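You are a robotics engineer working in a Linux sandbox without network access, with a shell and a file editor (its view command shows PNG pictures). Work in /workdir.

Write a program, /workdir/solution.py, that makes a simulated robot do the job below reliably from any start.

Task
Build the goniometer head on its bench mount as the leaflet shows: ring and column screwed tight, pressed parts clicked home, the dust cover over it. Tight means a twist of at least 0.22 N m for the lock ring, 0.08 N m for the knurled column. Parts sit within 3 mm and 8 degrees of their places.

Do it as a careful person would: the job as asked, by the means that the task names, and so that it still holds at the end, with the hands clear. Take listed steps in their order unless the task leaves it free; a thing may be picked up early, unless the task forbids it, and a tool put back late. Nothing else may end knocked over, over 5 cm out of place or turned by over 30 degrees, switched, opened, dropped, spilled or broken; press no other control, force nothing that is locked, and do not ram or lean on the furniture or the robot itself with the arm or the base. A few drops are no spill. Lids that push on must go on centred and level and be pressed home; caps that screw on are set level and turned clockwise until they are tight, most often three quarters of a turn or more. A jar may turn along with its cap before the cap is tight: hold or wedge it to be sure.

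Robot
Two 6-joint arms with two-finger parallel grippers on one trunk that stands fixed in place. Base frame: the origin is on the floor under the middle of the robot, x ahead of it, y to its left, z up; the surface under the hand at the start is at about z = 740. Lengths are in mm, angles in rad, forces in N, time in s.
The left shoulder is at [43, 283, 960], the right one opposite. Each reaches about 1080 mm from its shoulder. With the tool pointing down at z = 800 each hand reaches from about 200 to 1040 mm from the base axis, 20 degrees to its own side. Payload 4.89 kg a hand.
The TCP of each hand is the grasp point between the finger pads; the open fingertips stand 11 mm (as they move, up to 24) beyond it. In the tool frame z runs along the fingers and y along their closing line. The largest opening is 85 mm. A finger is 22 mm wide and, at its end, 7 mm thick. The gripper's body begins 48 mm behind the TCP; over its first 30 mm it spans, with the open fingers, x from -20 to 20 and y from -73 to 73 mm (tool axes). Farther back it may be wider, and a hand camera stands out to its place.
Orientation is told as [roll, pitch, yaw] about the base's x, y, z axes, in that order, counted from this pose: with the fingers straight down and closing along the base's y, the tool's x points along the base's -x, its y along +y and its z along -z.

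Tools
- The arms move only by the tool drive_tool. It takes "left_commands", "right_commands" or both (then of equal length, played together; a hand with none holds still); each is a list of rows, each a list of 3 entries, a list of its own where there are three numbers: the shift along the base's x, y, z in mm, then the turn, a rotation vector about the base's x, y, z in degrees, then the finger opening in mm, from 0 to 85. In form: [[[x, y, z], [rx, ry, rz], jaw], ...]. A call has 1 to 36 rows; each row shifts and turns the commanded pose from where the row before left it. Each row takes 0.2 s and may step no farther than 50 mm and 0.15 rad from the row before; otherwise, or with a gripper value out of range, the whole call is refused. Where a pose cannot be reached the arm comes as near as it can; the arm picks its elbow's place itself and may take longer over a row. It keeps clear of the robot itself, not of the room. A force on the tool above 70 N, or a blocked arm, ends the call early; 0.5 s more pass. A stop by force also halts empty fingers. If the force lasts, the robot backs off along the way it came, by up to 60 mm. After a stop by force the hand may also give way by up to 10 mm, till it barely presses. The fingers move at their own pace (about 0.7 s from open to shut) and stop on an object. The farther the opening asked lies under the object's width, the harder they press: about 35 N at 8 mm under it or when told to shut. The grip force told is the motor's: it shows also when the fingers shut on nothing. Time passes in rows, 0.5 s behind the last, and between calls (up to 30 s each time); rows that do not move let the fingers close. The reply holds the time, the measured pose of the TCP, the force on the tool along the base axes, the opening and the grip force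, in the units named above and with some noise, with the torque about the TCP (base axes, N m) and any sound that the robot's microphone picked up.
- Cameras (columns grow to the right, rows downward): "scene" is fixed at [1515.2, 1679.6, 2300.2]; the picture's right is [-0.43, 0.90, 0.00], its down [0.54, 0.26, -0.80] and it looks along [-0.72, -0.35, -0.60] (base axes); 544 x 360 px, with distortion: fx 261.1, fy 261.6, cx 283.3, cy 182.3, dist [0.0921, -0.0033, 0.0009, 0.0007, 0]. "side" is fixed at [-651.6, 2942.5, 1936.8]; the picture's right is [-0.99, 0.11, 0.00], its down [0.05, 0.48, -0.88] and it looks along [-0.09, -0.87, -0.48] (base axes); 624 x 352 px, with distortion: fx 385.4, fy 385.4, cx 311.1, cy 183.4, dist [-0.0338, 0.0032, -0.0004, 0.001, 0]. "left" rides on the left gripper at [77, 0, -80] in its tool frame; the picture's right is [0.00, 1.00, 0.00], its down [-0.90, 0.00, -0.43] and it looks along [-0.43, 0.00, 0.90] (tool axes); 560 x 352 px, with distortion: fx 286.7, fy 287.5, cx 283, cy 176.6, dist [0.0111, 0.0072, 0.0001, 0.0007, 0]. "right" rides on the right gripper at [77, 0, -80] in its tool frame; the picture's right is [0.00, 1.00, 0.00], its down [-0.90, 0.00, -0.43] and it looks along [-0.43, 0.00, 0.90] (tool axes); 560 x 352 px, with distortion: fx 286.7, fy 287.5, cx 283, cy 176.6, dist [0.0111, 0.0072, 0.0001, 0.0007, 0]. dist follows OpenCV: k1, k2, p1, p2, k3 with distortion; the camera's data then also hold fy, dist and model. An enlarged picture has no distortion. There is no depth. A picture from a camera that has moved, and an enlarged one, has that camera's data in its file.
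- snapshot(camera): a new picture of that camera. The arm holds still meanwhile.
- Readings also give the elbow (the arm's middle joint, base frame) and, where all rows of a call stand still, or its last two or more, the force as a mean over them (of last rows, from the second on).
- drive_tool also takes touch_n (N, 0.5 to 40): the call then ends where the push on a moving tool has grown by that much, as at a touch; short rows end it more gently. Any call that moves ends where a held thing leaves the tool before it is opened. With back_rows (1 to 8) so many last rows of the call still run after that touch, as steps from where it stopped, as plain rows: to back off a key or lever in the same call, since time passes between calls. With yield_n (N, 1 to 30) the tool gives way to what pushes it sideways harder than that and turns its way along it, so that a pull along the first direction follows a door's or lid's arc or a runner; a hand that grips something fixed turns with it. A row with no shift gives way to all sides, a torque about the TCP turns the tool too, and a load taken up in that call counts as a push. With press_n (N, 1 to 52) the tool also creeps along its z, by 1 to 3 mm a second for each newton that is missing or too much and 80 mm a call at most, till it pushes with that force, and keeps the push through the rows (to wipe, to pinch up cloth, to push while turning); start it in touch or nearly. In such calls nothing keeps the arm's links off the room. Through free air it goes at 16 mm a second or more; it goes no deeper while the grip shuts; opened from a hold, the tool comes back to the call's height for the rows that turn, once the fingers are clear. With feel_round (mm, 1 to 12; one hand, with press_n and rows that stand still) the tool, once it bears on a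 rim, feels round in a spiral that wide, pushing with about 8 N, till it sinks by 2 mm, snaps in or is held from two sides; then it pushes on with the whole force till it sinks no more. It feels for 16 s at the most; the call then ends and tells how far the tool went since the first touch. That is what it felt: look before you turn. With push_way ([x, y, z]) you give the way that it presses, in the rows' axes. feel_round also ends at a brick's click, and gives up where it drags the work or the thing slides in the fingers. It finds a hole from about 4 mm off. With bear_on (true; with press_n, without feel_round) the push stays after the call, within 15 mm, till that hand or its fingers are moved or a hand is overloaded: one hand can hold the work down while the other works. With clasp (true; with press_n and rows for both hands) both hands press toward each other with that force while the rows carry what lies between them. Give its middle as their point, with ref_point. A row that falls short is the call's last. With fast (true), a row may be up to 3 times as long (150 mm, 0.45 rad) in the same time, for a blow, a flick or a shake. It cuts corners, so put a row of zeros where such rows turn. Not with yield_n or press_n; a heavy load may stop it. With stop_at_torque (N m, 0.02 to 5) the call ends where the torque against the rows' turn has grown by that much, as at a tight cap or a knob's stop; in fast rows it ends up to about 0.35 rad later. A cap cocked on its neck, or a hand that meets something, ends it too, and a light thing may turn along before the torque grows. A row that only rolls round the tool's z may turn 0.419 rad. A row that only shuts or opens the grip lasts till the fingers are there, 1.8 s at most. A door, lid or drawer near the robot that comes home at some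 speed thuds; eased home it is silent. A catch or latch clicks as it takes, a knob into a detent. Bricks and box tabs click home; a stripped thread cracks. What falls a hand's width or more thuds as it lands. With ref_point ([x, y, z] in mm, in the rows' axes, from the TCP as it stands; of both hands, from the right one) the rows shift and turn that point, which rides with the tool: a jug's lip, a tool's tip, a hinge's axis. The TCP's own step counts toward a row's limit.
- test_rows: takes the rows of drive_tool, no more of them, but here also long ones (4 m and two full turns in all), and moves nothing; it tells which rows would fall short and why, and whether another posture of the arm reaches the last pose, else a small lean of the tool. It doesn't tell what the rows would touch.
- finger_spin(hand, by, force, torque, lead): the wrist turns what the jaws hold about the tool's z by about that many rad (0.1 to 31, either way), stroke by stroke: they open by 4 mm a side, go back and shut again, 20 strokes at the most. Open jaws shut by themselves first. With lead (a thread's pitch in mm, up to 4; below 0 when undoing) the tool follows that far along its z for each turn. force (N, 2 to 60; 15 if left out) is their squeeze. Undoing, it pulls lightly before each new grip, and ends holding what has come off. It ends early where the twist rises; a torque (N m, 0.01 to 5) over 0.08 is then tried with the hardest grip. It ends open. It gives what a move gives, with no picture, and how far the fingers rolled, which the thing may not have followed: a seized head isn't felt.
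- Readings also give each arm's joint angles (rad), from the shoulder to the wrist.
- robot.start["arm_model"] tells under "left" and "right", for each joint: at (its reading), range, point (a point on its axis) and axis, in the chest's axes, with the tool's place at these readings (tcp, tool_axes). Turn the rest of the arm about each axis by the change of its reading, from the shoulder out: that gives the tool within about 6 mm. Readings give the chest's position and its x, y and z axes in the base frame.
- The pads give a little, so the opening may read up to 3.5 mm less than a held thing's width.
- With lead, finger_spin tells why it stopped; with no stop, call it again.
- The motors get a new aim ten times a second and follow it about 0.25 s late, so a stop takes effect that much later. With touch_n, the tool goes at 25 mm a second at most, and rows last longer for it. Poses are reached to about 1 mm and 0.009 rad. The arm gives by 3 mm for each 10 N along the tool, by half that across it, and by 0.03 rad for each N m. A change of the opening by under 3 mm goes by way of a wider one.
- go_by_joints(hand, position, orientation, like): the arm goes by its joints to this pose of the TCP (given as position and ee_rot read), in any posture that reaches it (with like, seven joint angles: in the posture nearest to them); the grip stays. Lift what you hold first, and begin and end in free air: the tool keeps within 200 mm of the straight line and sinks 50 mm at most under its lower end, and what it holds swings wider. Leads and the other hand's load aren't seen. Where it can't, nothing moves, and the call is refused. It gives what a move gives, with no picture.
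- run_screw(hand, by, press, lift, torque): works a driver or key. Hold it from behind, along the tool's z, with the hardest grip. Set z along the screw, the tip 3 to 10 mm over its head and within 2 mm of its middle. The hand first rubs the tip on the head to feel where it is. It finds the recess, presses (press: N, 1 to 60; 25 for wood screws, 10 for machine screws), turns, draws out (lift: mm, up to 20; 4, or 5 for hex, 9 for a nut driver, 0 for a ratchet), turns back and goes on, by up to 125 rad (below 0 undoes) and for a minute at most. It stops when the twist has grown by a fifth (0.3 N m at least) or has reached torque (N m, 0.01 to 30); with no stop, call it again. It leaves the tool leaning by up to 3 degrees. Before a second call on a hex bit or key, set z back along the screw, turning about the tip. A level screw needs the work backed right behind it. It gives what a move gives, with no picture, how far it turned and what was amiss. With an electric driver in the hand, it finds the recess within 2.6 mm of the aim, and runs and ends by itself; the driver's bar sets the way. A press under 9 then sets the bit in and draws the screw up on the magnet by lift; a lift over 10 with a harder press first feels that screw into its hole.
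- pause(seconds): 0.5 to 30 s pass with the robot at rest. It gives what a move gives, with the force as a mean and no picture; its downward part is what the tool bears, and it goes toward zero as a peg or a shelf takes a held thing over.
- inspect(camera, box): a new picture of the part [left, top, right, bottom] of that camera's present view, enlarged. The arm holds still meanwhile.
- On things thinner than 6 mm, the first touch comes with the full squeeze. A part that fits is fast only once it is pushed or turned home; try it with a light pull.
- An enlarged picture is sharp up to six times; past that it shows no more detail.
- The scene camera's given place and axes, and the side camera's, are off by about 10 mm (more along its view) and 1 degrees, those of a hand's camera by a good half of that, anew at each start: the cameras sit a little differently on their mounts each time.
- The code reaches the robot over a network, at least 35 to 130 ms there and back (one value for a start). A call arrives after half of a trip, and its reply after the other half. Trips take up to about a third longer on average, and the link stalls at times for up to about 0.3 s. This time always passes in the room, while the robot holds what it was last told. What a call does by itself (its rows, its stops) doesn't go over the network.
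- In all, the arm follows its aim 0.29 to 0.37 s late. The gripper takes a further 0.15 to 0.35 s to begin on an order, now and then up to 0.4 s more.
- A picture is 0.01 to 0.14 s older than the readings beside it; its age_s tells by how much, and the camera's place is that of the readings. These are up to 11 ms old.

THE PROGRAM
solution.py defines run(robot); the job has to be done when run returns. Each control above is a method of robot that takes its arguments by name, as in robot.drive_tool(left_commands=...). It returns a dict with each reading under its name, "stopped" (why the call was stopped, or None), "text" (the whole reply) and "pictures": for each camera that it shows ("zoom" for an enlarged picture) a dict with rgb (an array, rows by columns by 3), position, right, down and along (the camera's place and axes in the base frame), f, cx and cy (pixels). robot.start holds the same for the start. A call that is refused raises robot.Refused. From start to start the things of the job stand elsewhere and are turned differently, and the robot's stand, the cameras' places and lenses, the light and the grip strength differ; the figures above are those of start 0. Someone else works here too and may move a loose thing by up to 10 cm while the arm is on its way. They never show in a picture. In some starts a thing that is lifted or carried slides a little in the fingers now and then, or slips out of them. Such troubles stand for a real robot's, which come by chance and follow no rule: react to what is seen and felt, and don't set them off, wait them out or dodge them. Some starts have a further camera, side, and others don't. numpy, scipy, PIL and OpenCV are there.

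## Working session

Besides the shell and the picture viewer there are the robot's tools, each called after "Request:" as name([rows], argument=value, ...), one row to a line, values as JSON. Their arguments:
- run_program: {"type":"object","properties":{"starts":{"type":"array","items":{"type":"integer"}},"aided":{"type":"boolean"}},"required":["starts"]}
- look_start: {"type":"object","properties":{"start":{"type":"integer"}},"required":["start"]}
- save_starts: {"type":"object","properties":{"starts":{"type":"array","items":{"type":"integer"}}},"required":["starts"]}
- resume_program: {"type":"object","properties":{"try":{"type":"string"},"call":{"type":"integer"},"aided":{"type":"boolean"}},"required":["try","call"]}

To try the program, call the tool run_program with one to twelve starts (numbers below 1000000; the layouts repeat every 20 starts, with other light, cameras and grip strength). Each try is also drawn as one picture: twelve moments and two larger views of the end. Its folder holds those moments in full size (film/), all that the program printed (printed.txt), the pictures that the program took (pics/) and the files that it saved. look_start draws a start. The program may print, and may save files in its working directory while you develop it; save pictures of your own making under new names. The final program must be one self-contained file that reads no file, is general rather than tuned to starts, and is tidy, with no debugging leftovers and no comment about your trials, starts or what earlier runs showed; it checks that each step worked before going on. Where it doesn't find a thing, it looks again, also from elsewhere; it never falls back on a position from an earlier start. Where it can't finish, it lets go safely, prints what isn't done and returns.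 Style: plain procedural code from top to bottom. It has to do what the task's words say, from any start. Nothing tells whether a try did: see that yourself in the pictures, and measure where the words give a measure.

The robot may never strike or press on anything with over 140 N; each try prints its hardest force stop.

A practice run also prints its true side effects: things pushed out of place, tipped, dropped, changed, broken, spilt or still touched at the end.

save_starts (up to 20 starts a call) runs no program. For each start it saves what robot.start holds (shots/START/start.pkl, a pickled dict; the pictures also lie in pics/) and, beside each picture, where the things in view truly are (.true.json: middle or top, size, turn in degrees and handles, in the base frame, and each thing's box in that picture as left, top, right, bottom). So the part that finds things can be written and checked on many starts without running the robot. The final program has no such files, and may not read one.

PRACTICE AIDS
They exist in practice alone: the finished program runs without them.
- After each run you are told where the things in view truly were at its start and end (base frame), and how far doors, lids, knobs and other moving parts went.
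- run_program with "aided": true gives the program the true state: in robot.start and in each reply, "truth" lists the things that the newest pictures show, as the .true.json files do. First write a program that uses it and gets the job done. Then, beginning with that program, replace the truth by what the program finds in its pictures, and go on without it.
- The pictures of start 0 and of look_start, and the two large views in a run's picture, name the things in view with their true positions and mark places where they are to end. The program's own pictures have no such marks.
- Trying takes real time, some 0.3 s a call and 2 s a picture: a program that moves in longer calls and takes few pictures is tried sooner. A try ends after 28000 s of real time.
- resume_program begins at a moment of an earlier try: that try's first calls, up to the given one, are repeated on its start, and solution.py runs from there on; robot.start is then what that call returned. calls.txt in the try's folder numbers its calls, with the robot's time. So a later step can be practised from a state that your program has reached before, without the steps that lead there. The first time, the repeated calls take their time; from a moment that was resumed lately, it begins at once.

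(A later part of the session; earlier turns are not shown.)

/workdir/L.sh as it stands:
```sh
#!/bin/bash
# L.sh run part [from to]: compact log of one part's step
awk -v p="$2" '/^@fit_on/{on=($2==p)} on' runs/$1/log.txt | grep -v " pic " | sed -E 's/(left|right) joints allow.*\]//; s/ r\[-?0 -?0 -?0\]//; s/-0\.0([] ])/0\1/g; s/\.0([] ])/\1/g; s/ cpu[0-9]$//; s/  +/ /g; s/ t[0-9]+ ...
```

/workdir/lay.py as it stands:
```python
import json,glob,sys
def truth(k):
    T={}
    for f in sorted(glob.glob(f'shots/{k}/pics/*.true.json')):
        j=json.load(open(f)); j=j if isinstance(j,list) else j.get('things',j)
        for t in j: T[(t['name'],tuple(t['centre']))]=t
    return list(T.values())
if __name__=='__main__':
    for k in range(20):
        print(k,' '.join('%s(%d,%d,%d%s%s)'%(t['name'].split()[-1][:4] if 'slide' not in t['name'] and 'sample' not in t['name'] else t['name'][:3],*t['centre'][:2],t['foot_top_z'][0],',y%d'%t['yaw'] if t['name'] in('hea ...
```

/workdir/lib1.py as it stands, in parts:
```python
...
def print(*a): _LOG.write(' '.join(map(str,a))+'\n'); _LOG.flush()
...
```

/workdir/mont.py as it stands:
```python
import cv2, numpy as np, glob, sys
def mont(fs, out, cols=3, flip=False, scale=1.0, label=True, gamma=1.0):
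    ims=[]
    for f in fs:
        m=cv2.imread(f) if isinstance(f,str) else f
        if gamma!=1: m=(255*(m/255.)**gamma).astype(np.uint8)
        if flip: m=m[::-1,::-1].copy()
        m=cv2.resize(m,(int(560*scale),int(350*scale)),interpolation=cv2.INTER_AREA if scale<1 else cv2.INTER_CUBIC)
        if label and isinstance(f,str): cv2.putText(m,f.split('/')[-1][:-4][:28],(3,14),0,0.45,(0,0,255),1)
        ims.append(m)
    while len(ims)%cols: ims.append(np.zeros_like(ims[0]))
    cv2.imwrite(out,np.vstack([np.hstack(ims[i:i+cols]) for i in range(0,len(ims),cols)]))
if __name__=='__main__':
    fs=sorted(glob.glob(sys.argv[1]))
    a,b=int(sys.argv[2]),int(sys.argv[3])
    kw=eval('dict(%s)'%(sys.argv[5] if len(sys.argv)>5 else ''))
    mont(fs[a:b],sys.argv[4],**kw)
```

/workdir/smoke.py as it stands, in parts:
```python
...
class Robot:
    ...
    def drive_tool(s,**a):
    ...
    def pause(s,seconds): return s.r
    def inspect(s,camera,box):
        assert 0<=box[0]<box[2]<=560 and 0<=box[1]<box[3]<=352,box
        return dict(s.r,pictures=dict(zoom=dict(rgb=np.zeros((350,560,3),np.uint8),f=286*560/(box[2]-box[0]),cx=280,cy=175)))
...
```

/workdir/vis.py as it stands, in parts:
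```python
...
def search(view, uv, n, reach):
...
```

```bash
cd /workdir; ./L.sh 019_start250 cup | grep -E "^ *(=identify|=plan|=pick|@survey|=set_aside|!|=put_down|=where)" | cut -c1-130 | head -60
```

```text
 =identify cup [724.8 -95.1 748] y4.8 ERR[-0.2 -0.1 0] dyaw61.8 tilt0/0
 =plan right w18+12 tip[0 0 2] yaw-4/2 lean0/0
 =pick True held [0.2 -0.1 26.1] [0 0 0] ERR[0.1 -0.6 -0.2] dyaw61.9 tilt0/0
 !insert Setback('it has left the fingers')
 =where_on_head None
 @survey 
 =identify cup [745.1 -87.6 757] y98.4 ERR[-0.4 0.4 0] dyaw-175.6 tilt90/90
 =plan None
 =plan None
 =plan right w18+12 tip[7 -0.5 9] yaw93/0 lean0/0
 =pick True held [8.7 0 16.9] [0 0 0] ERR[0.2 0.3 0.2] dyaw-175.3 tilt90/90
 =put_down None
 =set_aside True
 =identify None cpu12
 @survey 
 =identify cover [548.1 -149.9 746.2] y0 t8.9 ERR[-0.4 0.2 0.2] dyaw-114 tilt9/9
 =plan right w20+12 tip[0 0 146] yaw29/-15 lean8/0
 =pick True held [-0.3 0.8 170.6] [-0.3 -0.1 0] ERR[-0.4 0.6 0.4] dyaw-114.1 tilt9/9
 =put_down None
 =set_aside True
 =identify cup [773.7 -100.9 757] y4.7 ERR[-0.3 0.2 0] dyaw-175.3 tilt90/90
 =plan None
 =plan None
 =plan right w18+12 tip[7 -0.5 9] yaw-179/180 lean0/0
 =pick True held [-8.4 0 16.7] [0 0 0] ERR[0.1 0.4 0.4] dyaw-175.2 tilt90/90
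 =put_down None
 =set_aside True
 @survey 
 =identify cup [752.7 -100.6 757] y4.4 ERR[-0.3 0.4 0] dyaw-175.6 tilt90/90
 =plan None
 =plan None
 =plan right w18+12 tip[4.9 -0.4 7.7] yaw179/179 lean14/15
 =pick True held [-9.8 0 21.2] [0 0 0] ERR[0.3 0.2 0.7] dyaw-176.1 tilt90/90
 =put_down None
 =set_aside True
 =identify cup [752.3 -99.5 757] y4.9 ERR[0.3 -0.4 0] dyaw-175.1 tilt90/90
 =plan None
 =plan None
 =plan right w18+12 tip[4.9 -0.4 7.7] yaw0/0 lean15/15
 =pick True held [9.4 0 21.3] [0 0 0] ERR[0.3 0.2 -0.2] dyaw-175.2 tilt90/90
 =put_down None
 =set_aside True
 =identify cup [751.7 -101.5 757] y4.2 ERR[-0.3 -0.6 0] dyaw-175.8 tilt90/90
 =plan None
 =plan None
 =plan right w18+12 tip[4.9 -0.4 7.7] yaw0/0 lean14/15
 =pick True held [9.3 0 22.3] [0 0 0.1] ERR[-0.3 0.4 0.5] dyaw-176 tilt90/90
 =put_down None
 =set_aside True
 =identify cup [753.4 -99.7 757] y4.2 ERR[0.4 0.2 0] dyaw-175.8 tilt90/90
 =plan None
 =plan None
 =plan right w18+12 tip[4.9 -0.4 7.7] yaw0/0 lean14/15
 =pick True held [9 0 21.7] [0 0 0] ERR[0.4 -0.2 0.1] dyaw-175.7 tilt90/90
 =put_down None
 =set_aside True
 @survey 
 =identify cup [752.5 -100.1 757] y4.4 ERR[0.5 -0.1 0] dyaw-175.6 tilt90/90
 =plan None
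 =plan None
```

```bash
cd /workdir; ./L.sh 019_start251 pin1 | grep -E "^ *(=identify|=plan|=pick|@survey|=set_aside|!|=put_down|=where|DROP|=insert|=measure)" | cut -c1-150 | head -30;  ./L.sh 019_start251 pin2 | grep -E "^ *(=identify|=plan|=pick|@survey|=set_aside|!|=put_down|=where)" | cut -c1-130 | head -40
```

```text
 =identify pin [782.3 -0.7 748] y-0.9 ERR[0.3 0.3 0] dyaw-159.9 tilt0/0
 =plan right w12+12 tip[-3 -0.4 19.5] yaw6/-76 lean0/0
 =pick True held [-4.1 0.4 43.6] [0 0 0] ERR[-0.1 0.8 0.2] dyaw-159.8 tilt0/1
 DROP pin1 [745.2 -12.4 848.7] y-30.6 t0.2
 !insert Setback('it has left the fingers')
 =measure_head mount [670.4 -31 748] y-8.6 ERR[0.4 0 0] dyaw0.4 tilt0/0 | lower [670.4 -31 811] y-8.3 t0 ERR[-0.8 0.6 -0.5] dyaw-0.3 tilt0/0
 =where_on_head None
 =identify pin [511.2 -168.8 740] y-1.9 ERR[0.2 0.2 0] dyaw-69.9 tilt0/0
 =plan right w12+12 tip[-3 0.1 19.5] yaw-3/-84 lean0/0
 =pick True held [-3.3 0.4 44.6] [0 0 0] ERR[0.3 0.1 0.4] dyaw-69.8 tilt0/1
 =measure_head mount [670.5 -30.9 748] y-8.4 ERR[0.5 0.1 0] dyaw0.6 tilt0/0 | lower [670.5 -30.9 811] y-8.2 t0 ERR[-0.7 0.7 -0.5] dyaw-0.2 tilt0/0
 =insert True
 =measure_head mount [670.7 -31.2 748] y-8.5 ERR[0.7 -0.2 0] dyaw0.5 tilt0/0 | lower [670.7 -31.2 811] y-8.1 t0 ERR[-0.5 0.4 -0.5] dyaw-0.1 tilt0/0
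 =where_on_head [-0.2 -0.1 0.4] truth: ERR[0.7 0.2 0] dyaw3.9 tilt0/0
 =identify None
 =identify None
 @survey 
 =identify None
 @survey 
 =identify None cpu10
 =identify None cpu16
 @survey 
 =identify pin [743.9 -15.1 753.9] y-107 t89.8 ERR[-0.4 -0.2 -0.1] dyaw-177 tilt90/90 cpu10
 =plan None
 =plan None
 =plan None
 =plan None
 =set_aside False cpu16
 =identify cover [705.3 -235.4 748.2] y0 t0.1 ERR[0.3 0.5 0.2] dyaw-141 tilt0/0
 =plan right w20+12 tip[0 0 146] yaw2/2 lean0/0
 =pick True held [0.1 -0.1 169.7] [0 0.4 0] ERR[-0.6 0.5 0.1] dyaw-140.9 tilt0/0
 =put_down None
 =set_aside True
 =identify pin [743.8 -15.2 753.9] y-107.2 t89.8 ERR[-0.5 -0.2 -0.1] dyaw-177.2 tilt90/90 cpu12
 =plan None
 =plan None
 =plan None
 =plan None
 =set_aside False cpu15
 =identify cup [522.1 56.4 740] y-1.6 ERR[0.1 -0.6 0] dyaw0.4 tilt0/0
 =plan left w18+12 tip[0 0 2] yaw5/7 lean0/0
 =pick True held [0.2 -0.1 26.5] [0 0 0] ERR[-0.2 -0.4 -0.4] dyaw0.7 tilt0/0
 =put_down None
 =set_aside True
 =identify pin [744.1 -14.9 753.9] y-107.1 t89.8 ERR[-0.2 0 -0.1] dyaw-177.1 tilt90/90 cpu10
 =plan None
 =plan None
 =plan None
 =plan None
 =set_aside False cpu14
 =identify cover [503.8 -240.2 739.9] y0.1 t1.7 ERR[1.5 -0.2 -0.1] dyaw-140.9 tilt2/0
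 =plan right w20+12 tip[0 0 146] yaw-30/13 lean1/0
 =pick True held [0.5 0.1 170.6] [-0.1 0.1 0] ERR[0.4 0.6 -0.4] dyaw-140.9 tilt1/0
 =put_down None
```

```bash
cd /workdir; ./L.sh 019_start253 cup | grep -E "^ *(=identify|=plan|=pick|@survey|=set_aside|!|=where)" | cut -c1-110 | head -24; echo; ./L.sh 019_start248 rail | grep -E "^ *(=identify|=plan|=pick|@survey|=set_aside|!|=where|~ .*$)" | grep -v "~ \[.*,.*,.*\]"| cut -c1-110 | head -40; echo; ./L.sh 019_start248 lower | grep -E "^ *(=identify|=plan|=pick|@survey|=set_aside|!|=where)" | cut -c1-110 | head
```

```text
 =identify cup [499.1 -191.4 740] y-5.4 ERR[0.1 -0.4 0] dyaw-147.4 tilt0/0
 =plan right w18+12 tip[-4 0 2.8] yaw-5/-3 lean0/0
 =pick True held [-3.7 -0.2 27.4] [0 0 0] ERR[0.4 0.2 0.2] dyaw-146.4 tilt0/0
 !insert Setback('it has left the fingers')
 =where_on_head None
 @survey 
 =identify None
 =identify cup [581.3 -90.2 757] y-82.4 ERR[0.7 -0.2 0] dyaw-176.4 tilt90/90
 =plan None
 =plan None
 =plan right w18+6 tip[2.7 -0.9 9] yaw-86/0 lean15/0
 =pick True held [8.8 -0.1 21.5] [0 0 0] ERR[-0.2 -0.2 -0.5] dyaw-175.9 tilt90/90
 =set_aside True
 =identify cup [694.2 -121.7 757] y24 ERR[0.2 -0.5 0] dyaw-156 tilt90/90
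 =plan None
 =plan None
 =plan right w18+12 tip[3.6 -1.5 8] yaw-178/179 lean15/15
 =pick True held [-8.2 -0.2 22.7] [0 0 -0.1] ERR[-0.5 0.1 -0.5] dyaw-157.9 tilt90/90
 =set_aside True
 @survey 
 =identify cup [692.2 -121.7 757] y6.1 ERR[0.2 -0.5 0] dyaw-173.9 tilt90/90
 =plan None
 =plan None
 =plan right w18+12 tip[4.9 -0.4 7.7] yaw-178/-179 lean15/15

 =identify rail [646 -130.1 748] y14.3 ERR[-0.1 0 0] dyaw0.3 tilt0/0
 =plan right w49+12 tip[0 4.2 1.2] yaw14/-1 lean0/0
 ~ [0.7, 0.7]
 ~ [0.77, 0.78]
 =pick True held [0 -4.3 22] [0 0 0.1] ERR[0.4 0.1 -0.5] dyaw-0.3 tilt0/0
 !insert Setback('it has left the fingers')
 ~ [0.66]
 =where_on_head None
 @survey 
 =identify rail [639.7 19.1 754.8] y-155.5 t26.9 ERR[-0.6 0.5 0] dyaw179.5 tilt27/25 cpu14
 =plan left w49+12 tip[-3 4.2 1] yaw-155/-2 lean26/0
 ~ [0.33, 0.34]
 !pick Setback('it is not where it was')
 =identify rail [640.8 19.2 754] y-155.5 t23.6 ERR[0.1 0.5 -0.6] dyaw179.5 tilt24/25 cpu17
 =plan left w49+12 tip[-2 4.2 1] yaw-155/-2 lean23/0
 ~ [0.33, 0.3]
 !pick Setback('it is not where it was')
 @survey 
 =identify None cpu16
 =identify None cpu14
 @survey 
 =identify rail [643.9 11.4 754.3] y24.8 t24.9 ERR[-0.2 0.5 -0.3] dyaw-0.2 tilt25/25 cpu17
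 =plan left w49+12 tip[3 4.2 1] yaw24/-2 lean24/0
 ~ [0.71, 0.71]
 ~ [0.78, 0.78]
 =pick True held [3.1 -4.4 21.7] [0 0 -0.1] ERR[-0.1 -0.2 -0.3] dyaw0 tilt25/25
 ~ [0.8]
 ~ [0.66]
 ~ [0.55]
 =where_on_head [0 0.1 0.3] truth: ERR[-0.6 0 0] dyaw0.1 tilt0/0

 =identify lower [693.3 94 748] y-2.7 ERR[0.1 0.2 0.5] dyaw0.3 tilt0/0
 =plan left w49+12 tip[-4.2 0 2.5] yaw87/88 lean0/0
 !pick Setback('it is not where it was')
 =identify None
 @survey 
 =identify lower [692.9 181.1 748] y-2.9 ERR[-0.3 0.3 0.5] dyaw0.1 tilt0/0
 =plan left w49+12 tip[-4.2 0 2.5] yaw87/88 lean0/0
 =pick True held [-0.1 -4.4 23.1] [0 0 0.1] ERR[-0.1 -0.2 0.1] dyaw0 tilt0/0
 =where_on_head [0.4 15.4 0] truth: ERR[-1.1 -15.2 -0.5] dyaw0.8 tilt0/0
 =where_on_head [0.3 -0.1 0] truth: ERR[-0.2 -0.3 -0.5] dyaw0.8 tilt0/0
```

```bash
cd /workdir; ./L.sh 019_start251 ring | awk '/@screw_tight/{on=1} on' | tail -52 | cut -c1-140
```

```text
 @screw_tight 
 #109 l2 d[9.4 1.1 -19.9] j59 > [667.9 -29.1 832.4] F[0.3 0.1 0] Mz0.01 op59.3/0 
 #110 l6 r[0 0 140] j59 > [668.9 -28.8 833.8] F[0.1 -0.1 -1.1] Mz-0.02 op59.3/0 
 #111 l9 d[0 0 -30] j59 touch_n=4 > [669 -28.8 803.9] F[-0.3 0 0.5] Mz-0.03 op59.3/0 
 #112 l3 d[0.4 -0.8 -0.5] j59 > [669.3 -30.1 803.9] F[0.1 -0.7 -0.4] Mz-0.01 op59.3/0 
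 #113 l1 j0 > [669.6 -29.8 804.1] F[0.9 -0.2 0.5] Mz-0.02 op49.6/41 
 #114 l14 d[0 0 -0.9] r[0 0 -327] j0 stop_at_torque=0.17200000000000001 > [669.3 -29.9 803.5] F[3 0.8 0.9] Mz0.06 op49.6/41 
 #115 l1 j59 > [668.4 -29.8 802.2] F[0.5 -0.2 0.9] Mz0.03 op59.0/0 
 #116 l14 r[0 0 327] j59 > [668.7 -29.6 802.6] F[-0.2 -0.7 0.8] Mz0.02 op59.0/0 
 #117 l3 d[0.2 0.1 -0.7] j59 touch_n=4 > [669 -30.8 801.5] F[-0.3 -0.5 1.3] Mz-0.01 op59.0/0 
 #118 l3 d[0.4 0.6 0.6] j59 > [669.8 -29.7 801.7] F[-0.5 0.2 0.4] Mz-0.03 op59.0/0 
 #119 l1 j0 > [669.5 -29.5 802.8] F[-3.2 0.2 2.9] Mz0.00 op49.6/41 
 #120 l14 d[0 0 -0.9] r[0 0 -327] j0 stop_at_torque=0.17200000000000001 > [669.3 -29.6 802.1] F[-4.4 0.5 3.1] Mz0.04 op49.6/42 
 #121 l1 j59 > [669.3 -29.6 802.1] F[0.1 -0.7 -0.9] Mz-0.01 op58.5/0 
 #122 l14 r[0 0 327] j59 > [669.7 -29.1 801.3] F[0.3 -0.4 -0.3] Mz0.01 op59.1/0 
 #123 l3 d[-0.3 -0.3 0.6] j59 touch_n=4 > [669.8 -28.9 801.5] F[0.6 0.6 0.1] Mz0.02 op59.1/0 
 #124 l3 d[-0.2 -0.8 -0.1] j59 > [669.1 -30.4 801.3] F[0.7 -0.4 0.7] Mz0.02 op59.1/0 
 #125 l1 j0 > [669.5 -29.9 801.6] F[-0.7 2.7 0.9] Mz-0.01 op49.9/42 
 #126 l14 d[0 0 -0.9] r[0 0 -327] j0 stop_at_torque=0.17200000000000001 > [669.3 -29.9 800.4] F[0.6 1.2 3.6] Mz0.01 op49.9/42 
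 #127 l1 j59 > [669.3 -29.9 799.6] F[0.1 0.8 0.9] Mz0.00 op59.4/0 
 #128 l14 r[0 0 326] j59 > [669.1 -30.4 799.5] F[-0.6 0.5 0.5] Mz0.02 op59.4/0 
 #129 l3 d[0.4 0.4 0.1] j59 touch_n=4 > [669 -29.5 799.5] F[0.9 -0.1 0] Mz-0.03 op59.4/0 
 #130 l3 d[0.4 -0.3 0.7] j59 > [669 -29.5 799.5] F[0.2 -0.1 -0.2] Mz-0.03 op59.4/0 
 #131 l1 j0 > [669.1 -29.4 800.4] F[-1.4 0.2 3] Mz-0.01 op50.0/41 
 #132 l13 d[0 0 -0.8] r[0 0 -288] j0 stop_at_torque=0.17200000000000001 > [669.2 -30.2 799.3] F[-5.9 1.5 1.5] Mz-0.01 op50.0/41 
 #133 l14 d[0 0 -0.1] r[0 0 -38] j0 stop_at_torque=0.17200000000000001 > [669.2 -29.8 799.2] F[-3 -1.5 -0.3] Mz-0.03 op50.0/41 
 #134 l1 j59 > [670.1 -29.8 799.3] F[-0.3 -0.9 0.8] Mz-0.03 op59.2/0 
 #135 l14 r[0 0 327] j59 > [669.8 -29.6 798.7] F[0.5 0.5 0.1] Mz0.01 op59.2/0 
 #136 l3 d[0.5 -0.5 1] j59 touch_n=4 > [669.7 -30.5 800] F[-1.2 -0.3 -0.5] Mz0.00 op59.2/0 
 #137 l1 j0 > [670 -30.3 800.2] F[1.5 5.3 -0.1] Mz0.03 op49.7/41 
 #138 l36 d[0 0 -0.3] r[0 0 -103] j0 stop_at_torque=0.17200000000000001 > [669.7 -30.2 799.7] F[-2.8 3.3 -0.3] Mz0.05 op49.7/41 
 #139 l36 d[0 0 -0.3] r[0 0 -103] j0 stop_at_torque=0.17200000000000001 > [670.9 -30.1 799.5] F[-1.7 2.6 0.9] Mz-0.01 op49.7/41 stopped in r
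 #140 l1 r[0 0 -3] j0 > [671 -30.1 799.4] F[-0.6 -3.1 -0.3] Mz0.23 op49.7/41 
 #141 l1 r[0 0 -3] j0 > [671.1 -30.1 799.3] F[-0.3 -3.4 -0.1] Mz0.09 op49.7/42 
 #142 l1 r[0 0 -3] j0 > [671.2 -30.2 799.2] F[-1 -2.2 1.2] Mz0.23 op49.7/42 
 #143 l1 r[0 0 -3] j0 > [670.9 -30.9 799] F[2.7 3.4 0.6] Mz0.17 op49.7/42 
 #144 l1 r[0 0 -3] j0 > [671.4 -31.5 799.2] F[4.9 0.3 0] Mz0.34 op49.7/42 
 #145 l1 r[0 0 -3] j0 > [670.4 -31.4 799.3] F[3.2 -3.1 0.5] Mz0.37 op49.7/42 
 #146 l1 r[0 0 -3] j0 > [670.1 -31.2 799.3] F[2.5 -0.7 -0.1] Mz0.31 op49.7/41 
 #147 l1 j59 > [669.9 -30 799.6] F[0 -0.6 -0.6] Mz0.00 op59.1/0 
 #148 l5 d[-0.1 -0.1 24] j59 > [671.5 -30.8 822.9] F[0.3 -0.7 -0.4] Mz0.01 op59.1/0 
 =screw_tight True
 @where_on_head 
 #149 l1 d[0 0 6.5] j59 > [670.3 -29.9 828.5] F[-0.5 0.5 0.3] Mz-0.01 op59.1/0 
 #150 l5 d[-10.5 4.2 25] j85 > [660.6 -25.3 853.7] F[-0.1 -0.3 0.3] Mz0.00 op85.3/0 
 @measure_head 
 ~ [0.5, 0.59, 0.59, 0.59]
 =measure_head mount [670.3 -31.2 748] y-8.6 ERR[0.3 -0.2 0] dyaw0.4 tilt0/0 | base [670.3 -31.2 780] y-8.6 t0 ERR[0.3 -0.2 0] dyaw-0.6 tilt
 ~ [0.74, 0.74, 0.46, 0.48, 0.45]
 =where_on_head [-0.1 0.1 0.4] truth: ERR[0.3 -0.2 0.5] dyaw22.4 tilt0/0
=fit_on True
```

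```bash
cd /workdir; cat > tw.py <<'E'
import re,sys,glob
for d in sorted(sum([glob.glob('runs/%s_*'%r) for r in sys.argv[1:]],[])):
    try: t=open(d+'/log.txt').read()
    except: continue
    for part in ('ring','column'):
        m=re.search(r'@fit_on %s .*?(?=@fit_on|\Z)'%part,t,re.S)
        if not m: continue
        s=m.group(0); tw=[]
        for l in s.split('\n'):
            if re.search(r'[lr]1 d\S+ \S+ \S+ r\[-?0 -?0 -3\]',l): tw.append(re.search(r'Mz(\S+)',l).group(1)[1:]); g=re.search(r'op\S+/(\d+)',l).group(1)
        y=re.findall(r'=measure_head mount \[.*?\] y(\S+)',s)
        if tw: print(d[5:].replace('start',''),part[:3],g,' '.join(tw),'| yaw',y[0],y[-1])
E
python3 tw.py 016 017 019 | grep rin; python3 tw.py 017 019 | grep col
```

```text
016_201 rin 23 .20 .16 .33 .26 .30 .29 .48 | yaw -0.1 -0.2
016_202 rin 36 .23 .28 .32 .40 | yaw -0.0 -0.2
016_203 rin 40 .09 .05 .17 .27 .10 .10 .02 .45 .43 .47 | yaw -0.0 -6.4
016_207 rin 37 .22 .27 .27 .25 .29 .47 | yaw -0.1 -0.4
016_209 rin 21 .19 .25 .30 .31 .33 .38 | yaw -0.3 -0.7
016_215 rin 37 .19 .21 .24 .27 .38 .47 | yaw -0.3 -0.6
017_220 rin 30 .21 .28 .22 .32 .41 .45 | yaw -0.1 -0.4
017_223 rin 26 .21 .20 .25 .32 .32 .41 | yaw -0.1 -0.4
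017_226 rin 28 .22 .24 .29 .23 .24 .33 .37 .44 | yaw -0.1 -0.3
017_229 rin 21 .10 .28 .34 .37 .24 .18 .14 .23 .41 .47 | yaw -0.1 -0.2
017_234 rin 28 .24 .26 .31 .35 .42 | yaw -0.2 -0.3
017_236 rin 21 .11 .17 .33 .34 .40 | yaw -0.2 -0.1
017_237 rin 38 .11 .21 .04 .28 .38 .41 | yaw -0.0 -1.0
017_238 rin 35 .20 .23 .30 .37 .38 | yaw 0.1 -0.1
019_244 rin 38 .16 .30 .34 .32 .35 | yaw -0.1 -0.4
019_245 rin 33 .17 .19 .22 .34 .39 .48 | yaw 0.0 -0.5
019_248 rin 41 .06 .17 .30 .31 .25 .41 .47 | yaw 0.0 -1.8
019_250 rin 20 .28 .30 .27 .41 .40 | yaw -0.1 -0.4
019_251 rin 41 .23 .09 .23 .17 .34 .37 .31 | yaw -0.1 -8.6
019_253 rin 30 .21 .19 .35 .28 .19 .29 .42 .47 | yaw -0.1 -0.6
019_255 rin 41 .26 .11 .17 .26 .34 .35 .52 | yaw -0.2 -1.0
017_220 col 30 .14 .14 .19 | yaw -0.6 -0.8
017_223 col 26 .13 .12 .11 .14 .13 .17 | yaw -0.4 -0.6
017_226 col 29 .13 .19 .17 | yaw -0.7 -0.7
017_229 col 22 .09 .15 .14 .11 .12 .10 .10 .19 .16 | yaw -0.4 -0.6
017_234 col 28 .09 .16 .11 .16 | yaw -0.4 -0.7
017_236 col 21 .15 .14 .14 | yaw -0.2 -0.3
017_237 col 39 .15 .16 .14 | yaw 0.7 0.7
017_238 col 36 .12 .11 .11 .14 .12 .19 | yaw -0.1 -0.4
019_244 col 39 .15 .17 .15 | yaw -0.2 -0.3
019_245 col 33 .14 .12 .11 .17 .29 | yaw -0.5 -0.5
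019_250 col 19 .13 .14 .18 | yaw -0.3 -0.5
019_253 col 32 .13 .13 .16 .14 | yaw -0.7 -0.6
019_255 col 41 .11 .13 .14 .14 .37 | yaw -1.1 -1.3
```

```bash
cd /workdir; sed -n 136,141p runs/019_start251/calls.txt | cut -c1-150; grep -n -m1 -B2 -E "r\[-?0 -?0 -3\]" runs/019_start250/log.txt | cut -c1-200; cp solution.py sol_dev_bak.py
cat > solution.py <<'E'
import numpy as np
def run(robot):
    r=robot.start
    hand='left' if r['left_opening']<60 else 'right'
    def yaws():
        t=robot.inspect(camera=hand,box=[100,100,460,325])['truth']
        return [next((x['yaw'] for x in t if x['name']==n),None) for n in ('lock ring','bench mount')]
    def go(dz,deg,n=1,**k): return robot.drive_tool(**{hand+'_commands':[[[0,0,dz],[0,0,-deg],0]]*n},**k)
    for _ in range(3):
        r=go(0,2.87,36,stop_at_torque=0.17)
        if r['stopped']: break
    print('start',yaws(),r[hand+'_grip_force'])
    r=go(-1,0,3)
    out=[]
    for i in range(16):
        r=go(0,2.87); m=r[hand+'_moment'][2]; f=r[hand+'_contact_force']
        p=robot.pause(seconds=0.5)
        out.append('%.2f/%.2f f%.0f,%.0f %s %s'%(m,p[hand+'_moment'][2],np.hypot(*f[:2]),f[2],yaws(),r['text'].partition('heard:')[2][:30]))
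    print('\n'.join(out))
E
```

```text
136 284.8 s drive_tool
137 287.0 s drive_tool
138 295.2 s drive_tool
139 299.0 s drive_tool
140 299.9 s drive_tool
141 301.0 s drive_tool
205-  #144 t279 l36 d[0.0 0.0 -0.3] r[0 0 -103] j0 stop_at_torque=0.17200000000000001 > [670.2 20.3 798.7]  F[-0.3 0.4 1.0] Mz-0.01 op49.6/20 
206-  #145 t282 l36 d[0.0 0.0 -0.3] r[0 0 -103] j0 stop_at_torque=0.17200000000000001 > [670.2 20.2 798.6]  F[0.4 0.8 -0.2] Mz-0.19 op49.6/20 stopped in row 15 (left hand): the torque grew by the amou
207:  #146 t283 l1 d[0.0 0.0 0.0] r[0 0 -3] j0  > [670.2 20.2 798.6]  F[0.0 0.2 -0.6] Mz0.28 op49.6/20 
```

Request:
resume_program(try="019_start251", call=138, aided=true)

```text
start 251: the program ran to its end; ended at 336 s after 51 calls; force stops 0; side effects: gh ring is still touched; picture: runs/020_start251/film.png
truly, at the start (base frame, mm): head base middle [817.0, -41.0, 763.0], turned -97.0 degrees; lower slide middle [574.0, -85.0, 757.0], turned 136.0 degrees; upper slide middle [766.0, 119.0, 758.0], turned 116.0 degrees; orange sample pin middle [620.0, -280.0, 771.0], turned -90.0 degrees; dust cover middle [705.0, -236.0, 828.0], turned 51.0 degrees; lock ring middle [728.0, 218.0, 756.0], turned -91.0 degrees; rail plate middle [815.0, 259.0, 755.0], turned 91.0 degrees; stop pin middle [782.0, -1.0, 763.0], turned 69.0 degrees; stop pin middle [511.0, -169.0, 755.0], turned -22.0 degrees; knurled column middle [598.0, -364.0, 755.0], turned -43.0 degrees; pin cup middle [522.0, 57.0, 747.0], turned -92.0 degrees; bench mount middle [670.0, -30.0, 767.0], turned -90.0 degrees; goniometer head board middle [690.0, -30.0, 752.0], turned -90.0 degrees; goniometer head leaflet middle [962.0, -77.0, 873.0], turned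 -90.0 degrees
truly, at the end (base frame, mm): head base middle [672.0, -31.0, 795.0], turned -98.0 degrees; lower slide middle [574.0, -85.0, 757.0], turned 136.0 degrees; upper slide middle [766.0, 119.0, 758.0], turned 116.0 degrees; orange sample pin middle [620.0, -280.0, 771.0], turned -90.0 degrees; dust cover middle [705.0, -236.0, 828.0], turned 51.0 degrees; lock ring middle [672.0, -31.0, 782.0], turned -135.0 degrees; rail plate middle [815.0, 259.0, 755.0], turned 91.0 degrees; stop pin middle [782.0, -1.0, 763.0], turned 69.0 degrees; stop pin middle [511.0, -169.0, 755.0], turned -22.0 degrees; knurled column middle [598.0, -364.0, 755.0], turned -43.0 degrees; pin cup middle [522.0, 57.0, 747.0], turned -92.0 degrees; bench mount middle [672.0, -31.0, 767.0], turned -98.0 degrees; goniometer head board middle [690.0, -30.0, 752.0], turned -90.0 degrees; goniometer head leaflet middle [962.0, -77.0, 873.0], turned -90.0 degrees
truly, parts that move: brown carton back top flap turns from 90 (shut) to 0 (open) degrees: 0 at the start, 0 to 0 on the way, 0 at the end; brown carton front top flap turns from 90 (shut) to 0 (open) degrees: 0 at the start, 0 to 0 on the way, 0 at the end
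start [-109.0, -95.0] 41.3
0.27/0.21 f1,3 [-112.0, -95.0] 
0.36/0.27 f3,5 [-115.0, -95.0] 
0.31/0.11 f2,3 [-117.0, -95.0] 
0.49/0.42 f3,6 [-120.0, -95.0] 
0.53/0.17 f3,1 [-122.0, -95.0] 
0.43/0.60 f3,4 [-125.0, -95.0] 
0.58/0.20 f4,0 [-127.0, -96.0] 
0.75/0.38 f1,3 [-130.0, -96.0] 
0.80/0.55 f2,3 [-132.0, -96.0] 
0.76/0.47 f1,6 [-132.0, -97.0] 
0.61/0.43 f2,2 [-133.0, -97.0] 
0.57/0.36 f1,4 [-133.0, -97.0] 
0.36/0.34 f2,3 [-133.0, -97.0] 
0.52/0.45 f2,3 [-133.0, -97.0] 
0.76/0.61 f1,3 [-134.0, -97.0] 
0.77/0.28 f1,3 [-135.0, -98.0]
```

```bash
cd /workdir; awk '/^@fit_on/{on=($2=="column")} on' runs/017_start229/log.txt | grep -m1 -B3 -E "r\[-?0 -?0 -3\]" | cut -c1-190
cat > solution.py <<'E'
import numpy as np
def run(robot):
    r=robot.start
    hand='left' if r['left_opening']<60 else 'right'
    def yaws():
        t=robot.inspect(camera=hand,box=[100,100,460,325])['truth']
        return [next((int(x['yaw']) for x in t if x['name']==n),None) for n in ('knurled column','upper slide')]
    def go(dz,deg,n=1,**k): return robot.drive_tool(**{hand+'_commands':[[[0,0,dz],[0,0,-deg],0]]*n},**k)
    print('start',yaws(),r[hand+'_grip_force'])
    out=[]
    for i in range(22):
        r=go(0,2.87); m=r[hand+'_moment'][2]; f=r[hand+'_contact_force']
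        p=robot.pause(seconds=0.5)
        out.append('%.2f/%.2f f%.0f,%.0f %s %s'%(m,p[hand+'_moment'][2],np.hypot(*f[:2]),f[2],yaws(),r['text'].partition('heard:')[2][:30]))
    print('\n'.join(out))
E
```

```text
  #489 t930 r1 d[0.0 0.0 0.0] r[0 0 -0] j0  > [669.9 20.1 872.2]  F[0.6 0.4 -0.4] Mz0.04 op22.0/22 
  #490 t938 r36 d[0.0 0.0 -0.3] r[0 0 -103] j0 stop_at_torque=0.096 > [669.9 19.2 872.6]  F[0.5 1.1 0.9] Mz0.02 op22.0/22 
  #491 t941 r36 d[0.0 0.0 -0.3] r[0 0 -103] j0 stop_at_torque=0.096 > [670.2 19.4 872.2]  F[0.0 0.2 -0.8] Mz0.01 op22.0/22 stopped in row 10 (right hand): the torque grew by the amount asked
  #492 t942 r1 d[0.0 0.0 0.0] r[-0 0 -3] j0  > [670.2 19.5 872.1]  F[-0.1 0.9 -0.9] Mz0.09 op22.0/21 
```

Request:
resume_program(try="017_start229", call=491, aided=true)

```text
start 229: the program ran to its end; ended at 986 s after 67 calls; force stops 0; side effects: gh column is still touched; picture: runs/021_start229/film.png
truly, at the start (base frame, mm): head base middle [662.0, 151.0, 763.0], turned -112.0 degrees; lower slide middle [773.0, 147.0, 757.0], turned -140.0 degrees; upper slide middle [582.0, 327.0, 758.0], turned 125.0 degrees; orange sample pin middle [620.0, -230.0, 771.0], turned -90.0 degrees; dust cover middle [854.0, -281.0, 824.0], turned 57.0 degrees; lock ring middle [706.0, 288.0, 756.0], turned -33.0 degrees; rail plate middle [777.0, 255.0, 755.0], turned -71.0 degrees; stop pin middle [614.0, 115.0, 763.0], turned 52.0 degrees; stop pin middle [573.0, -308.0, 746.0], turned 180.0 degrees; knurled column middle [620.0, -284.0, 763.0], turned -28.0 degrees; pin cup middle [804.0, 5.0, 755.0], turned 131.0 degrees; bench mount middle [670.0, 20.0, 767.0], turned -90.0 degrees; goniometer head board middle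 [690.0, 20.0, 752.0], turned -90.0 degrees
truly, at the end (base frame, mm): head base middle [671.0, 19.0, 795.0], turned -92.0 degrees; lower slide middle [667.0, 20.0, 821.0], turned -93.0 degrees; upper slide middle [670.0, 19.0, 833.0], turned -95.0 degrees; dust cover middle [854.0, -282.0, 824.0], turned 57.0 degrees; lock ring middle [670.0, 19.0, 782.0], turned -48.0 degrees; rail plate middle [671.0, 23.0, 811.0], turned -91.0 degrees; stop pin middle [671.0, 41.0, 820.0], turned -10.0 degrees; stop pin middle [649.0, 20.0, 832.0], turned -99.0 degrees; knurled column middle [670.0, 19.0, 850.0], turned -21.0 degrees; pin cup middle [804.0, 5.0, 755.0], turned 131.0 degrees; bench mount middle [670.0, 19.0, 767.0], turned -91.0 degrees; goniometer head board middle [690.0, 20.0, 752.0], turned -90.0 degrees; goniometer head leaflet middle [943.0, 34.0, 873.0], turned -90.0 degrees; silicon standard case middle [645.0, 240.0, 520.0], turned 0.0 degrees; crystal model board middle [710.0, -190.0, 512.0], turned -90.0 degrees; label feeder middle [951.0, 20.0, 537.0], turned -90.0 degrees
start [-9, -94] 21.9
0.13/0.09 f1,-0 [-11, -94] 
0.12/0.13 f1,-0 [-14, -95] 
0.19/0.10 f0,-0 [-17, -95] 
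0.13/0.11 f3,-0 [-17, -95] 
0.11/0.10 f1,-1 [-17, -95] 
0.06/0.08 f1,-1 [-17, -95] 
0.10/0.08 f3,0 [-17, -94] 
0.17/0.10 f1,0 [-17, -95] 
0.14/0.13 f1,-0 [-19, -95] 
0.15/0.14 f1,1 [-21, -95] 
0.18/0.15 f1,-0 [-21, -95] 
0.17/0.14 f0,0 [-21, -95] 
0.15/0.16 f3,2 [-21, -95] 
0.11/0.11 f1,0 [-21, -95] 
0.09/0.10 f0,1 [-21, -95] 
0.08/0.12 f1,1 [-21, -95] 
0.10/0.15 f3,-0 [-21, -95] 
0.17/0.16 f1,0 [-21, -95] 
0.22/0.17 f1,-1 [-21, -96] 
0.17/0.15 f1,-1 [-21, -95] 
0.14/0.10 f2,-0 [-21, -95] 
0.10/0.07 f3,0 [-21, -95]
```

```bash
cd /workdir; cat p1.py; cat ed.py; cat dev.py | head -30; nproc; for s in 244 245 250 253 255; do grep -E "=identify" runs/019_start$s/log.txt | grep -vE "tilt0/0" | sed -E 's/=identify //; s/cpu.*//' | cut -c1-100 | awk -v s=$s '{print s, $0}' | grep -v "cup" | head -12; done
```

```text
from dev import *
import lay
def setup(k):
    scenery.clear(); built.clear(); loose.clear(); held.clear()
    now.update(pickle.load(open(f'/workdir/shots/{k%20}/start.pkl','rb')))
    if k>=100: TR=data(k)[-1]['truth']
    else: TR=lay.truth(k)
    tr={t['name']:t for t in TR}; built['mount']=scenery['board']=truth_pose(tr['bench mount'])
    l=tr.get('goniometer head leaflet')
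    scenery['leaflet']=frame(*l['centre'][:2],740,l['yaw']+90)@frame(-94) if l else built['mount']@frame(180,0,-8)
    n=0
    for t in TR:
        kind=KIND.get(t['name'])
        if not kind or kind=='mount': continue
        name=kind
        if kind=='pin':
            if any(norm(centre_of('pin',T)-t['centre'])<8 for o,T in loose.items() if 'pin' in o): continue
            n+=1; name+=str(n)
        sh=SHAPES[kind]
        if t['tilt']>60:
            T=frame(0,0,740,np.random.default_rng(k+SEED).uniform(0,360) if SEED else 0)@resting_ways(kind)[1]
        else: T=frame(0,0,t['foot_top_z'][0],t['yaw']+90)
        T=frame(*(np.array(t['centre'])-centre_of(kind,T))[:2])@T
        if 0<t['tilt']<60:
            T=min(tipped(sh,T,(1,2,4,6,9,12)),key=lambda T:abs(tilt_of(T)-t['tilt'])); T=frame(*(np.array(t['centre'])-centre_of(kind,T))[:2])@T
        loose[name]=T
SEED=0
def desc(name,c):
    hand,grip,w,o,goal=c; T=loose[name]; a=T@grip; b=goal@grip; tip=put(grip,[0,0,fingertip(w)])
    return '%s w%d+%d tip%s y%d/%d%s'%(hand[0],w,o-w,tip.round(0).astype(int).tolist(),yaw_of(a@DOWN),yaw_of(b@DOWN),' lean%d/%d'%(tilt_of(a@DOWN),tilt_of(b@DOWN)) if tilt_of(a@DOWN)+tilt_of(b@DOWN)>2 else '')
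if __name__=='__main__':
  for k in map(int,sys.argv[1:]):
    setup(k); o=[]
    for name in ORDER:
        if name in loose:
            t0=time.time(); c=plan(name,seat_goals(name))
            o.append(name+' '+(desc(name,c) if c else 'NONE')+(' %.0fs'%(time.time()-t0) if time.time()-t0>2 else '')); del loose[name]
        built[name]=seat_of(name)
    print(k,' | '.join(o).replace(', ',','),flush=True)
def sub(f,*pairs):
    s=open(f).read()
    for a,b in pairs:
        assert s.count(a)==1,(f,a,s.count(a)); s=s.replace(a,b)
    open(f,'w').write(s)
def block(f,start,end,new):
    s=open(f).read(); a=s.index(start); b=s.index(end,a) if end else len(s)
    open(f,'w').write(s[:a]+new+s[b:])
A,B,C,D,E,F,G=['/workdir/src/%s.py'%n for n in 'a_geometry b_vision c_finding d_motion e_looking f_handling g_assembly'.split()]
import glob,pickle,time,sys
exec(''.join(open(f).read() for f in sorted(glob.glob('/workdir/src/*.py'))))
np.set_printoptions(precision=2,suppress=True,linewidth=200)
if 'PAD' not in globals(): PAD=120
CAM0=frame(77,0,-80); CAM0[:3,:3]=Rotation.from_matrix(np.array([[0,1,0],[-0.9028,0,-0.43],[-0.43,0,0.9028]]).T).as_matrix()
def vw(l,D=np.eye(4)):
    return view_of(l['pic'],l[l['hand']],D,l.get('open',(85,85))[l['hand']=='right'])
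STARTS=(100,101,103,104,106,107,109,114,115,116,117,118)
def data(k): return pickle.load(open(f'/workdir/runs/013_start{k}/log.pkl','rb'))
def draw(items,view,k=1,gamma=0.7,flip=True):
    m=cv2.resize((255*(view['rgb'][:,:,::-1]/255.)**gamma).astype(np.uint8),None,fx=k,fy=k,interpolation=cv2.INTER_CUBIC)
    for shape,T in items:
        W,N,e,s=measure(shape,T,view,0.4)
        for (u,v),g in zip(project(view,W),s):
            cv2.circle(m,(int((u+0.5)*k*16-8),int((v+0.5)*k*16-8)),12,(0,255,0) if g>0.5 else (255,0,255),-1,cv2.LINE_AA,4)
    return m[::-1,::-1].copy() if flip else m
def ortho(view, T, box, scale=14, gamma=0.7, grid=5):
    x0,x1,y0,y1=box
    X,Y=np.meshgrid(x0+(np.arange(int((x1-x0)*scale))+0.5)/scale, y1-(np.arange(int((y1-y0)*scale))+0.5)/scale)
    uv=project(view,put(T,np.dstack([X,Y,0*X]))).astype(np.float32)
    m=cv2.remap(view['rgb'],uv[...,0],uv[...,1],cv2.INTER_CUBIC)[:,:,::-1]
    m=(255*(m/255.)**gamma).astype(np.uint8).copy(); o=m.copy()
    for k in range(int(math.ceil(x0/grid))*grid,int(x1)+1,grid):
        u=int((k-x0)*scale); cv2.line(o,(u,0),(u,9999),(0,0,255),1); cv2.putText(m,str(k),(u+1,10),0,0.35,(255,0,0),1); cv2.putText(o,str(k),(u+1,10),0,0.35,(255,0,0),1)
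    for k in range(int(math.ceil(y0/grid))*grid,int(y1)+1,grid):
        u=int((y1-k)*scale); cv2.line(o,(0,u),(9999,u),(0,0,255),1); cv2.putText(m,str(k),(1,u-1),0,0.35,(255,0,0),1); cv2.putText(o,str(k),(1,u-1),0,0.35,(255,0,0),1)
    return cv2.addWeighted(m,0.65,o,0.35,0)
from mont import mont
NAME={'base':'head base','ring':'lock ring','rail':'rail plate','lower':'lower slide','upper':'upper slide','pin':'stop pin','column':'knurled column','cup':'pin cup','sample':'orange sample pin','cover':'dust cover','mount':'bench mount'}
KIND={v:k for k,v in NAME.items()}
2
244  base [451.9 163.4 745.1] y145.5 t16.6 ERR[-0.3 -0.3 -0.5] dyaw-3.5 tilt17/18 
244  None 
244  None 
244  None 
244  None 
244  None 
244  None 
244  rail [454.4 2.1 746.1] y-93.8 t16.2 ERR[-0.5 0.7 0.0] dyaw0.2 tilt16/17 
244  upper [679.9 -69.2 766.1] y-49.4 t148.0 ERR[0.4 0.8 -0.4] dyaw179.6 tilt148/148 
244  upper [592.9 178.5 763.0] y0.6 t90.0 ERR[-0.1 -0.4 0.0] dyaw-179.4 tilt90/90 
244  upper [591.4 179.9 763.0] y179.7 t90.0 ERR[-0.6 -0.2 0.0] dyaw-0.3 tilt90/90 
244  upper [593.4 180.7 763.0] y179.8 t90.0 ERR[-0.6 -0.4 0.0] dyaw-0.2 tilt90/90 
245  ring [669.6 -36.0 760.0] y-3.2 t28.7 ERR[-0.4 -0.4 0.5] dyaw-125.2 tilt29/28 
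245  pin [698.8 -116.2 753.9] y125.7 t89.8 ERR[0.7 -0.5 -0.1] dyaw-176.3 tilt90/90 
245  pin [521.1 221.2 753.9] y3.5 t89.8 ERR[0.1 0.2 -0.1] dyaw3.5 tilt90/90 
250  None 
250  cover [548.1 -149.9 746.2] y-0.0 t8.9 ERR[-0.4 0.2 0.2] dyaw-114.0 tilt9/9 
253  rail [509.2 -85.2 747.6] y79.6 t14.1 ERR[0.4 -0.5 0.4] dyaw0.6 tilt14/14 
253  rail [562.4 -57.9 752.0] y40.0 t15.5 ERR[0.1 -0.5 -0.3] dyaw0.0 tilt15/16 
253  lower [502.1 263.0 746.0] y-61.8 t13.1 ERR[0.0 -0.3 -0.2] dyaw-0.8 tilt13/13 
253  None 
255  ring [445.3 199.5 745.1] y-15.0 t11.7 ERR[0.6 -0.4 0.4] dyaw115.0 tilt12/12 
```

```bash
cd /workdir; ./L.sh 019_start244 upper | grep -E "^ *(=identify|=plan|=pick|@survey|=set_aside|!|=where|=slide|DROP)" | cut -c1-120 | head -40; grep -E "@fit_on|@survey" runs/019_start244/log.txt | tr '\n' ' '; ./L.sh 019_start244 rail | grep -E "^ *(@identify|=identify|@survey|=survey)" | cut -c1-200 | head -30
```

```text
 =identify upper [659.2 -100.2 748] y65.5 ERR[0.2 -0.2 0] dyaw-0.5 tilt0/0
 =plan right w30+12 tip[0 0 7.8] yaw-24/89 lean0/0
 =pick True held [0.1 0 31.1] [0 0 0.1] ERR[0.7 0.2 -0.6] dyaw-0.3 tilt0/0
 DROP upper [610.1 -47.1 857.7] y126.2 t0.1
 !slide_on Setback('it has left the fingers')
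 =where_on_head None
 @survey 
 =identify upper [679.9 -69.2 766.1] y-49.4 ERR[0.4 0.8 -0.4] dyaw179.6 tilt148/148
 =plan None
 =plan None
 =plan right w30+12 tip[3.6 0 11.6] yaw-49/0 lean27/29
 =pick True held [8.3 0 14.1] [0 0 0] ERR[0.9 0.3 0.3] dyaw179.7 tilt148/148
 =set_aside True
 =identify upper [592.9 178.5 763] y0.6 ERR[-0.1 -0.4 0] dyaw-179.4 tilt90/90
 =plan None
 =plan None
 =plan left w30+12 tip[6.1 0 6] yaw0/0 lean29/30
 =pick True held [8.3 0.1 22.1] [0 0 0] ERR[-0.2 0.2 -0.7] dyaw179.8 tilt90/90
 =set_aside True
 @survey 
 =identify upper [591.4 179.9 763] y179.7 ERR[-0.6 -0.2 0] dyaw-0.3 tilt90/90
 =plan None
 =plan None
 =plan left w30+12 tip[-6.1 0 6] yaw0/0 lean29/30
 =pick True held [7.3 0.1 21] [0 0 0.1] ERR[0 0 0.2] dyaw-0.1 tilt90/90
 =set_aside True
 =identify upper [593.4 180.7 763] y179.8 ERR[-0.6 -0.4 0] dyaw-0.2 tilt90/90
 =plan None
 =plan None
 =plan left w30+12 tip[-6.8 0 7.7] yaw179/180 lean14/14
 =pick True held [-9.6 0.3 18.6] [0 0 -0.2] ERR[-1 -0.7 -0.1] dyaw-0.3 tilt90/90
 =set_aside True
 =identify upper [592.9 181.8 763] y179.9 ERR[-0.1 -0.2 0] dyaw-0.1 tilt90/90
 =plan None
 =plan None
 =plan left w30+12 tip[-6.8 0 7.7] yaw179/180 lean14/14
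 =pick True held [-9.6 0.3 19.6] [0 0 -0.1] ERR[-0.2 -0.9 0.2] dyaw0.1 tilt90/90
 =set_aside True
 =identify upper [594 180.2 763] y179.8 ERR[0 0.2 0] dyaw-0.2 tilt90/90
 =plan None
@fit_on base t79 call 50  @survey  @fit_on ring t272 call 123 @fit_on rail t418 call 193  @survey   @survey  @fit_on lower t626 call 299 @fit_on pin1 t696 call 338 @fit_on upper t762 call 372  @survey   @survey   @survey  @fit_on pin2 t1357 call 654 @fit_on column t1418 call 688 @fit_on cup t1555 call 753 @fit_on sample t1608 call 782  @survey   @survey  @fit_on cover t1767 call 883  @identify rail [392 -172.8 755] y169.9 t90.0
 =identify None
 @identify rail [783.4 -178.3 755] y94.7 t90.0
 =identify None
 @identify rail [661.4 -91.6 748] y-24.3 t0.0
 =identify None
 @survey 
 =survey cover [377.3 -257.5 741.5] y0 t0.5 | sample [520.9 -279.4 760] y20.8 | lower [575.6 180.6 748] y85.3 t0 | upper [659.6 -98.9 748] y155.3 t0 | pin1 [470.9 -359.1 
 @identify rail [519.3 552.7 755] y89.9 t90.0
 =identify None
 @identify rail [562 582.6 752.8] y-92.9 t175.5
 =identify None
 @identify rail [821.7 -162.2 752.8] y-69.6 t175.5
 =identify None
 @survey 
 =survey cover [377 -257.7 741.9] y0 t0.1 | sample [517.6 -275.5 772.1] y18.8 | lower [575.4 180.7 748] y85.4 t0 | upper [659 -99 748] y155.5 t0 | column [715.3 -6.5 748]
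 @identify rail [454.7 1.9 746.3] y-92.9 t17.4
 =identify rail [454.4 2.1 746.1] y-93.8 t16.2 ERR[-0.5 0.7 0] dyaw0.2 tilt16/17
```

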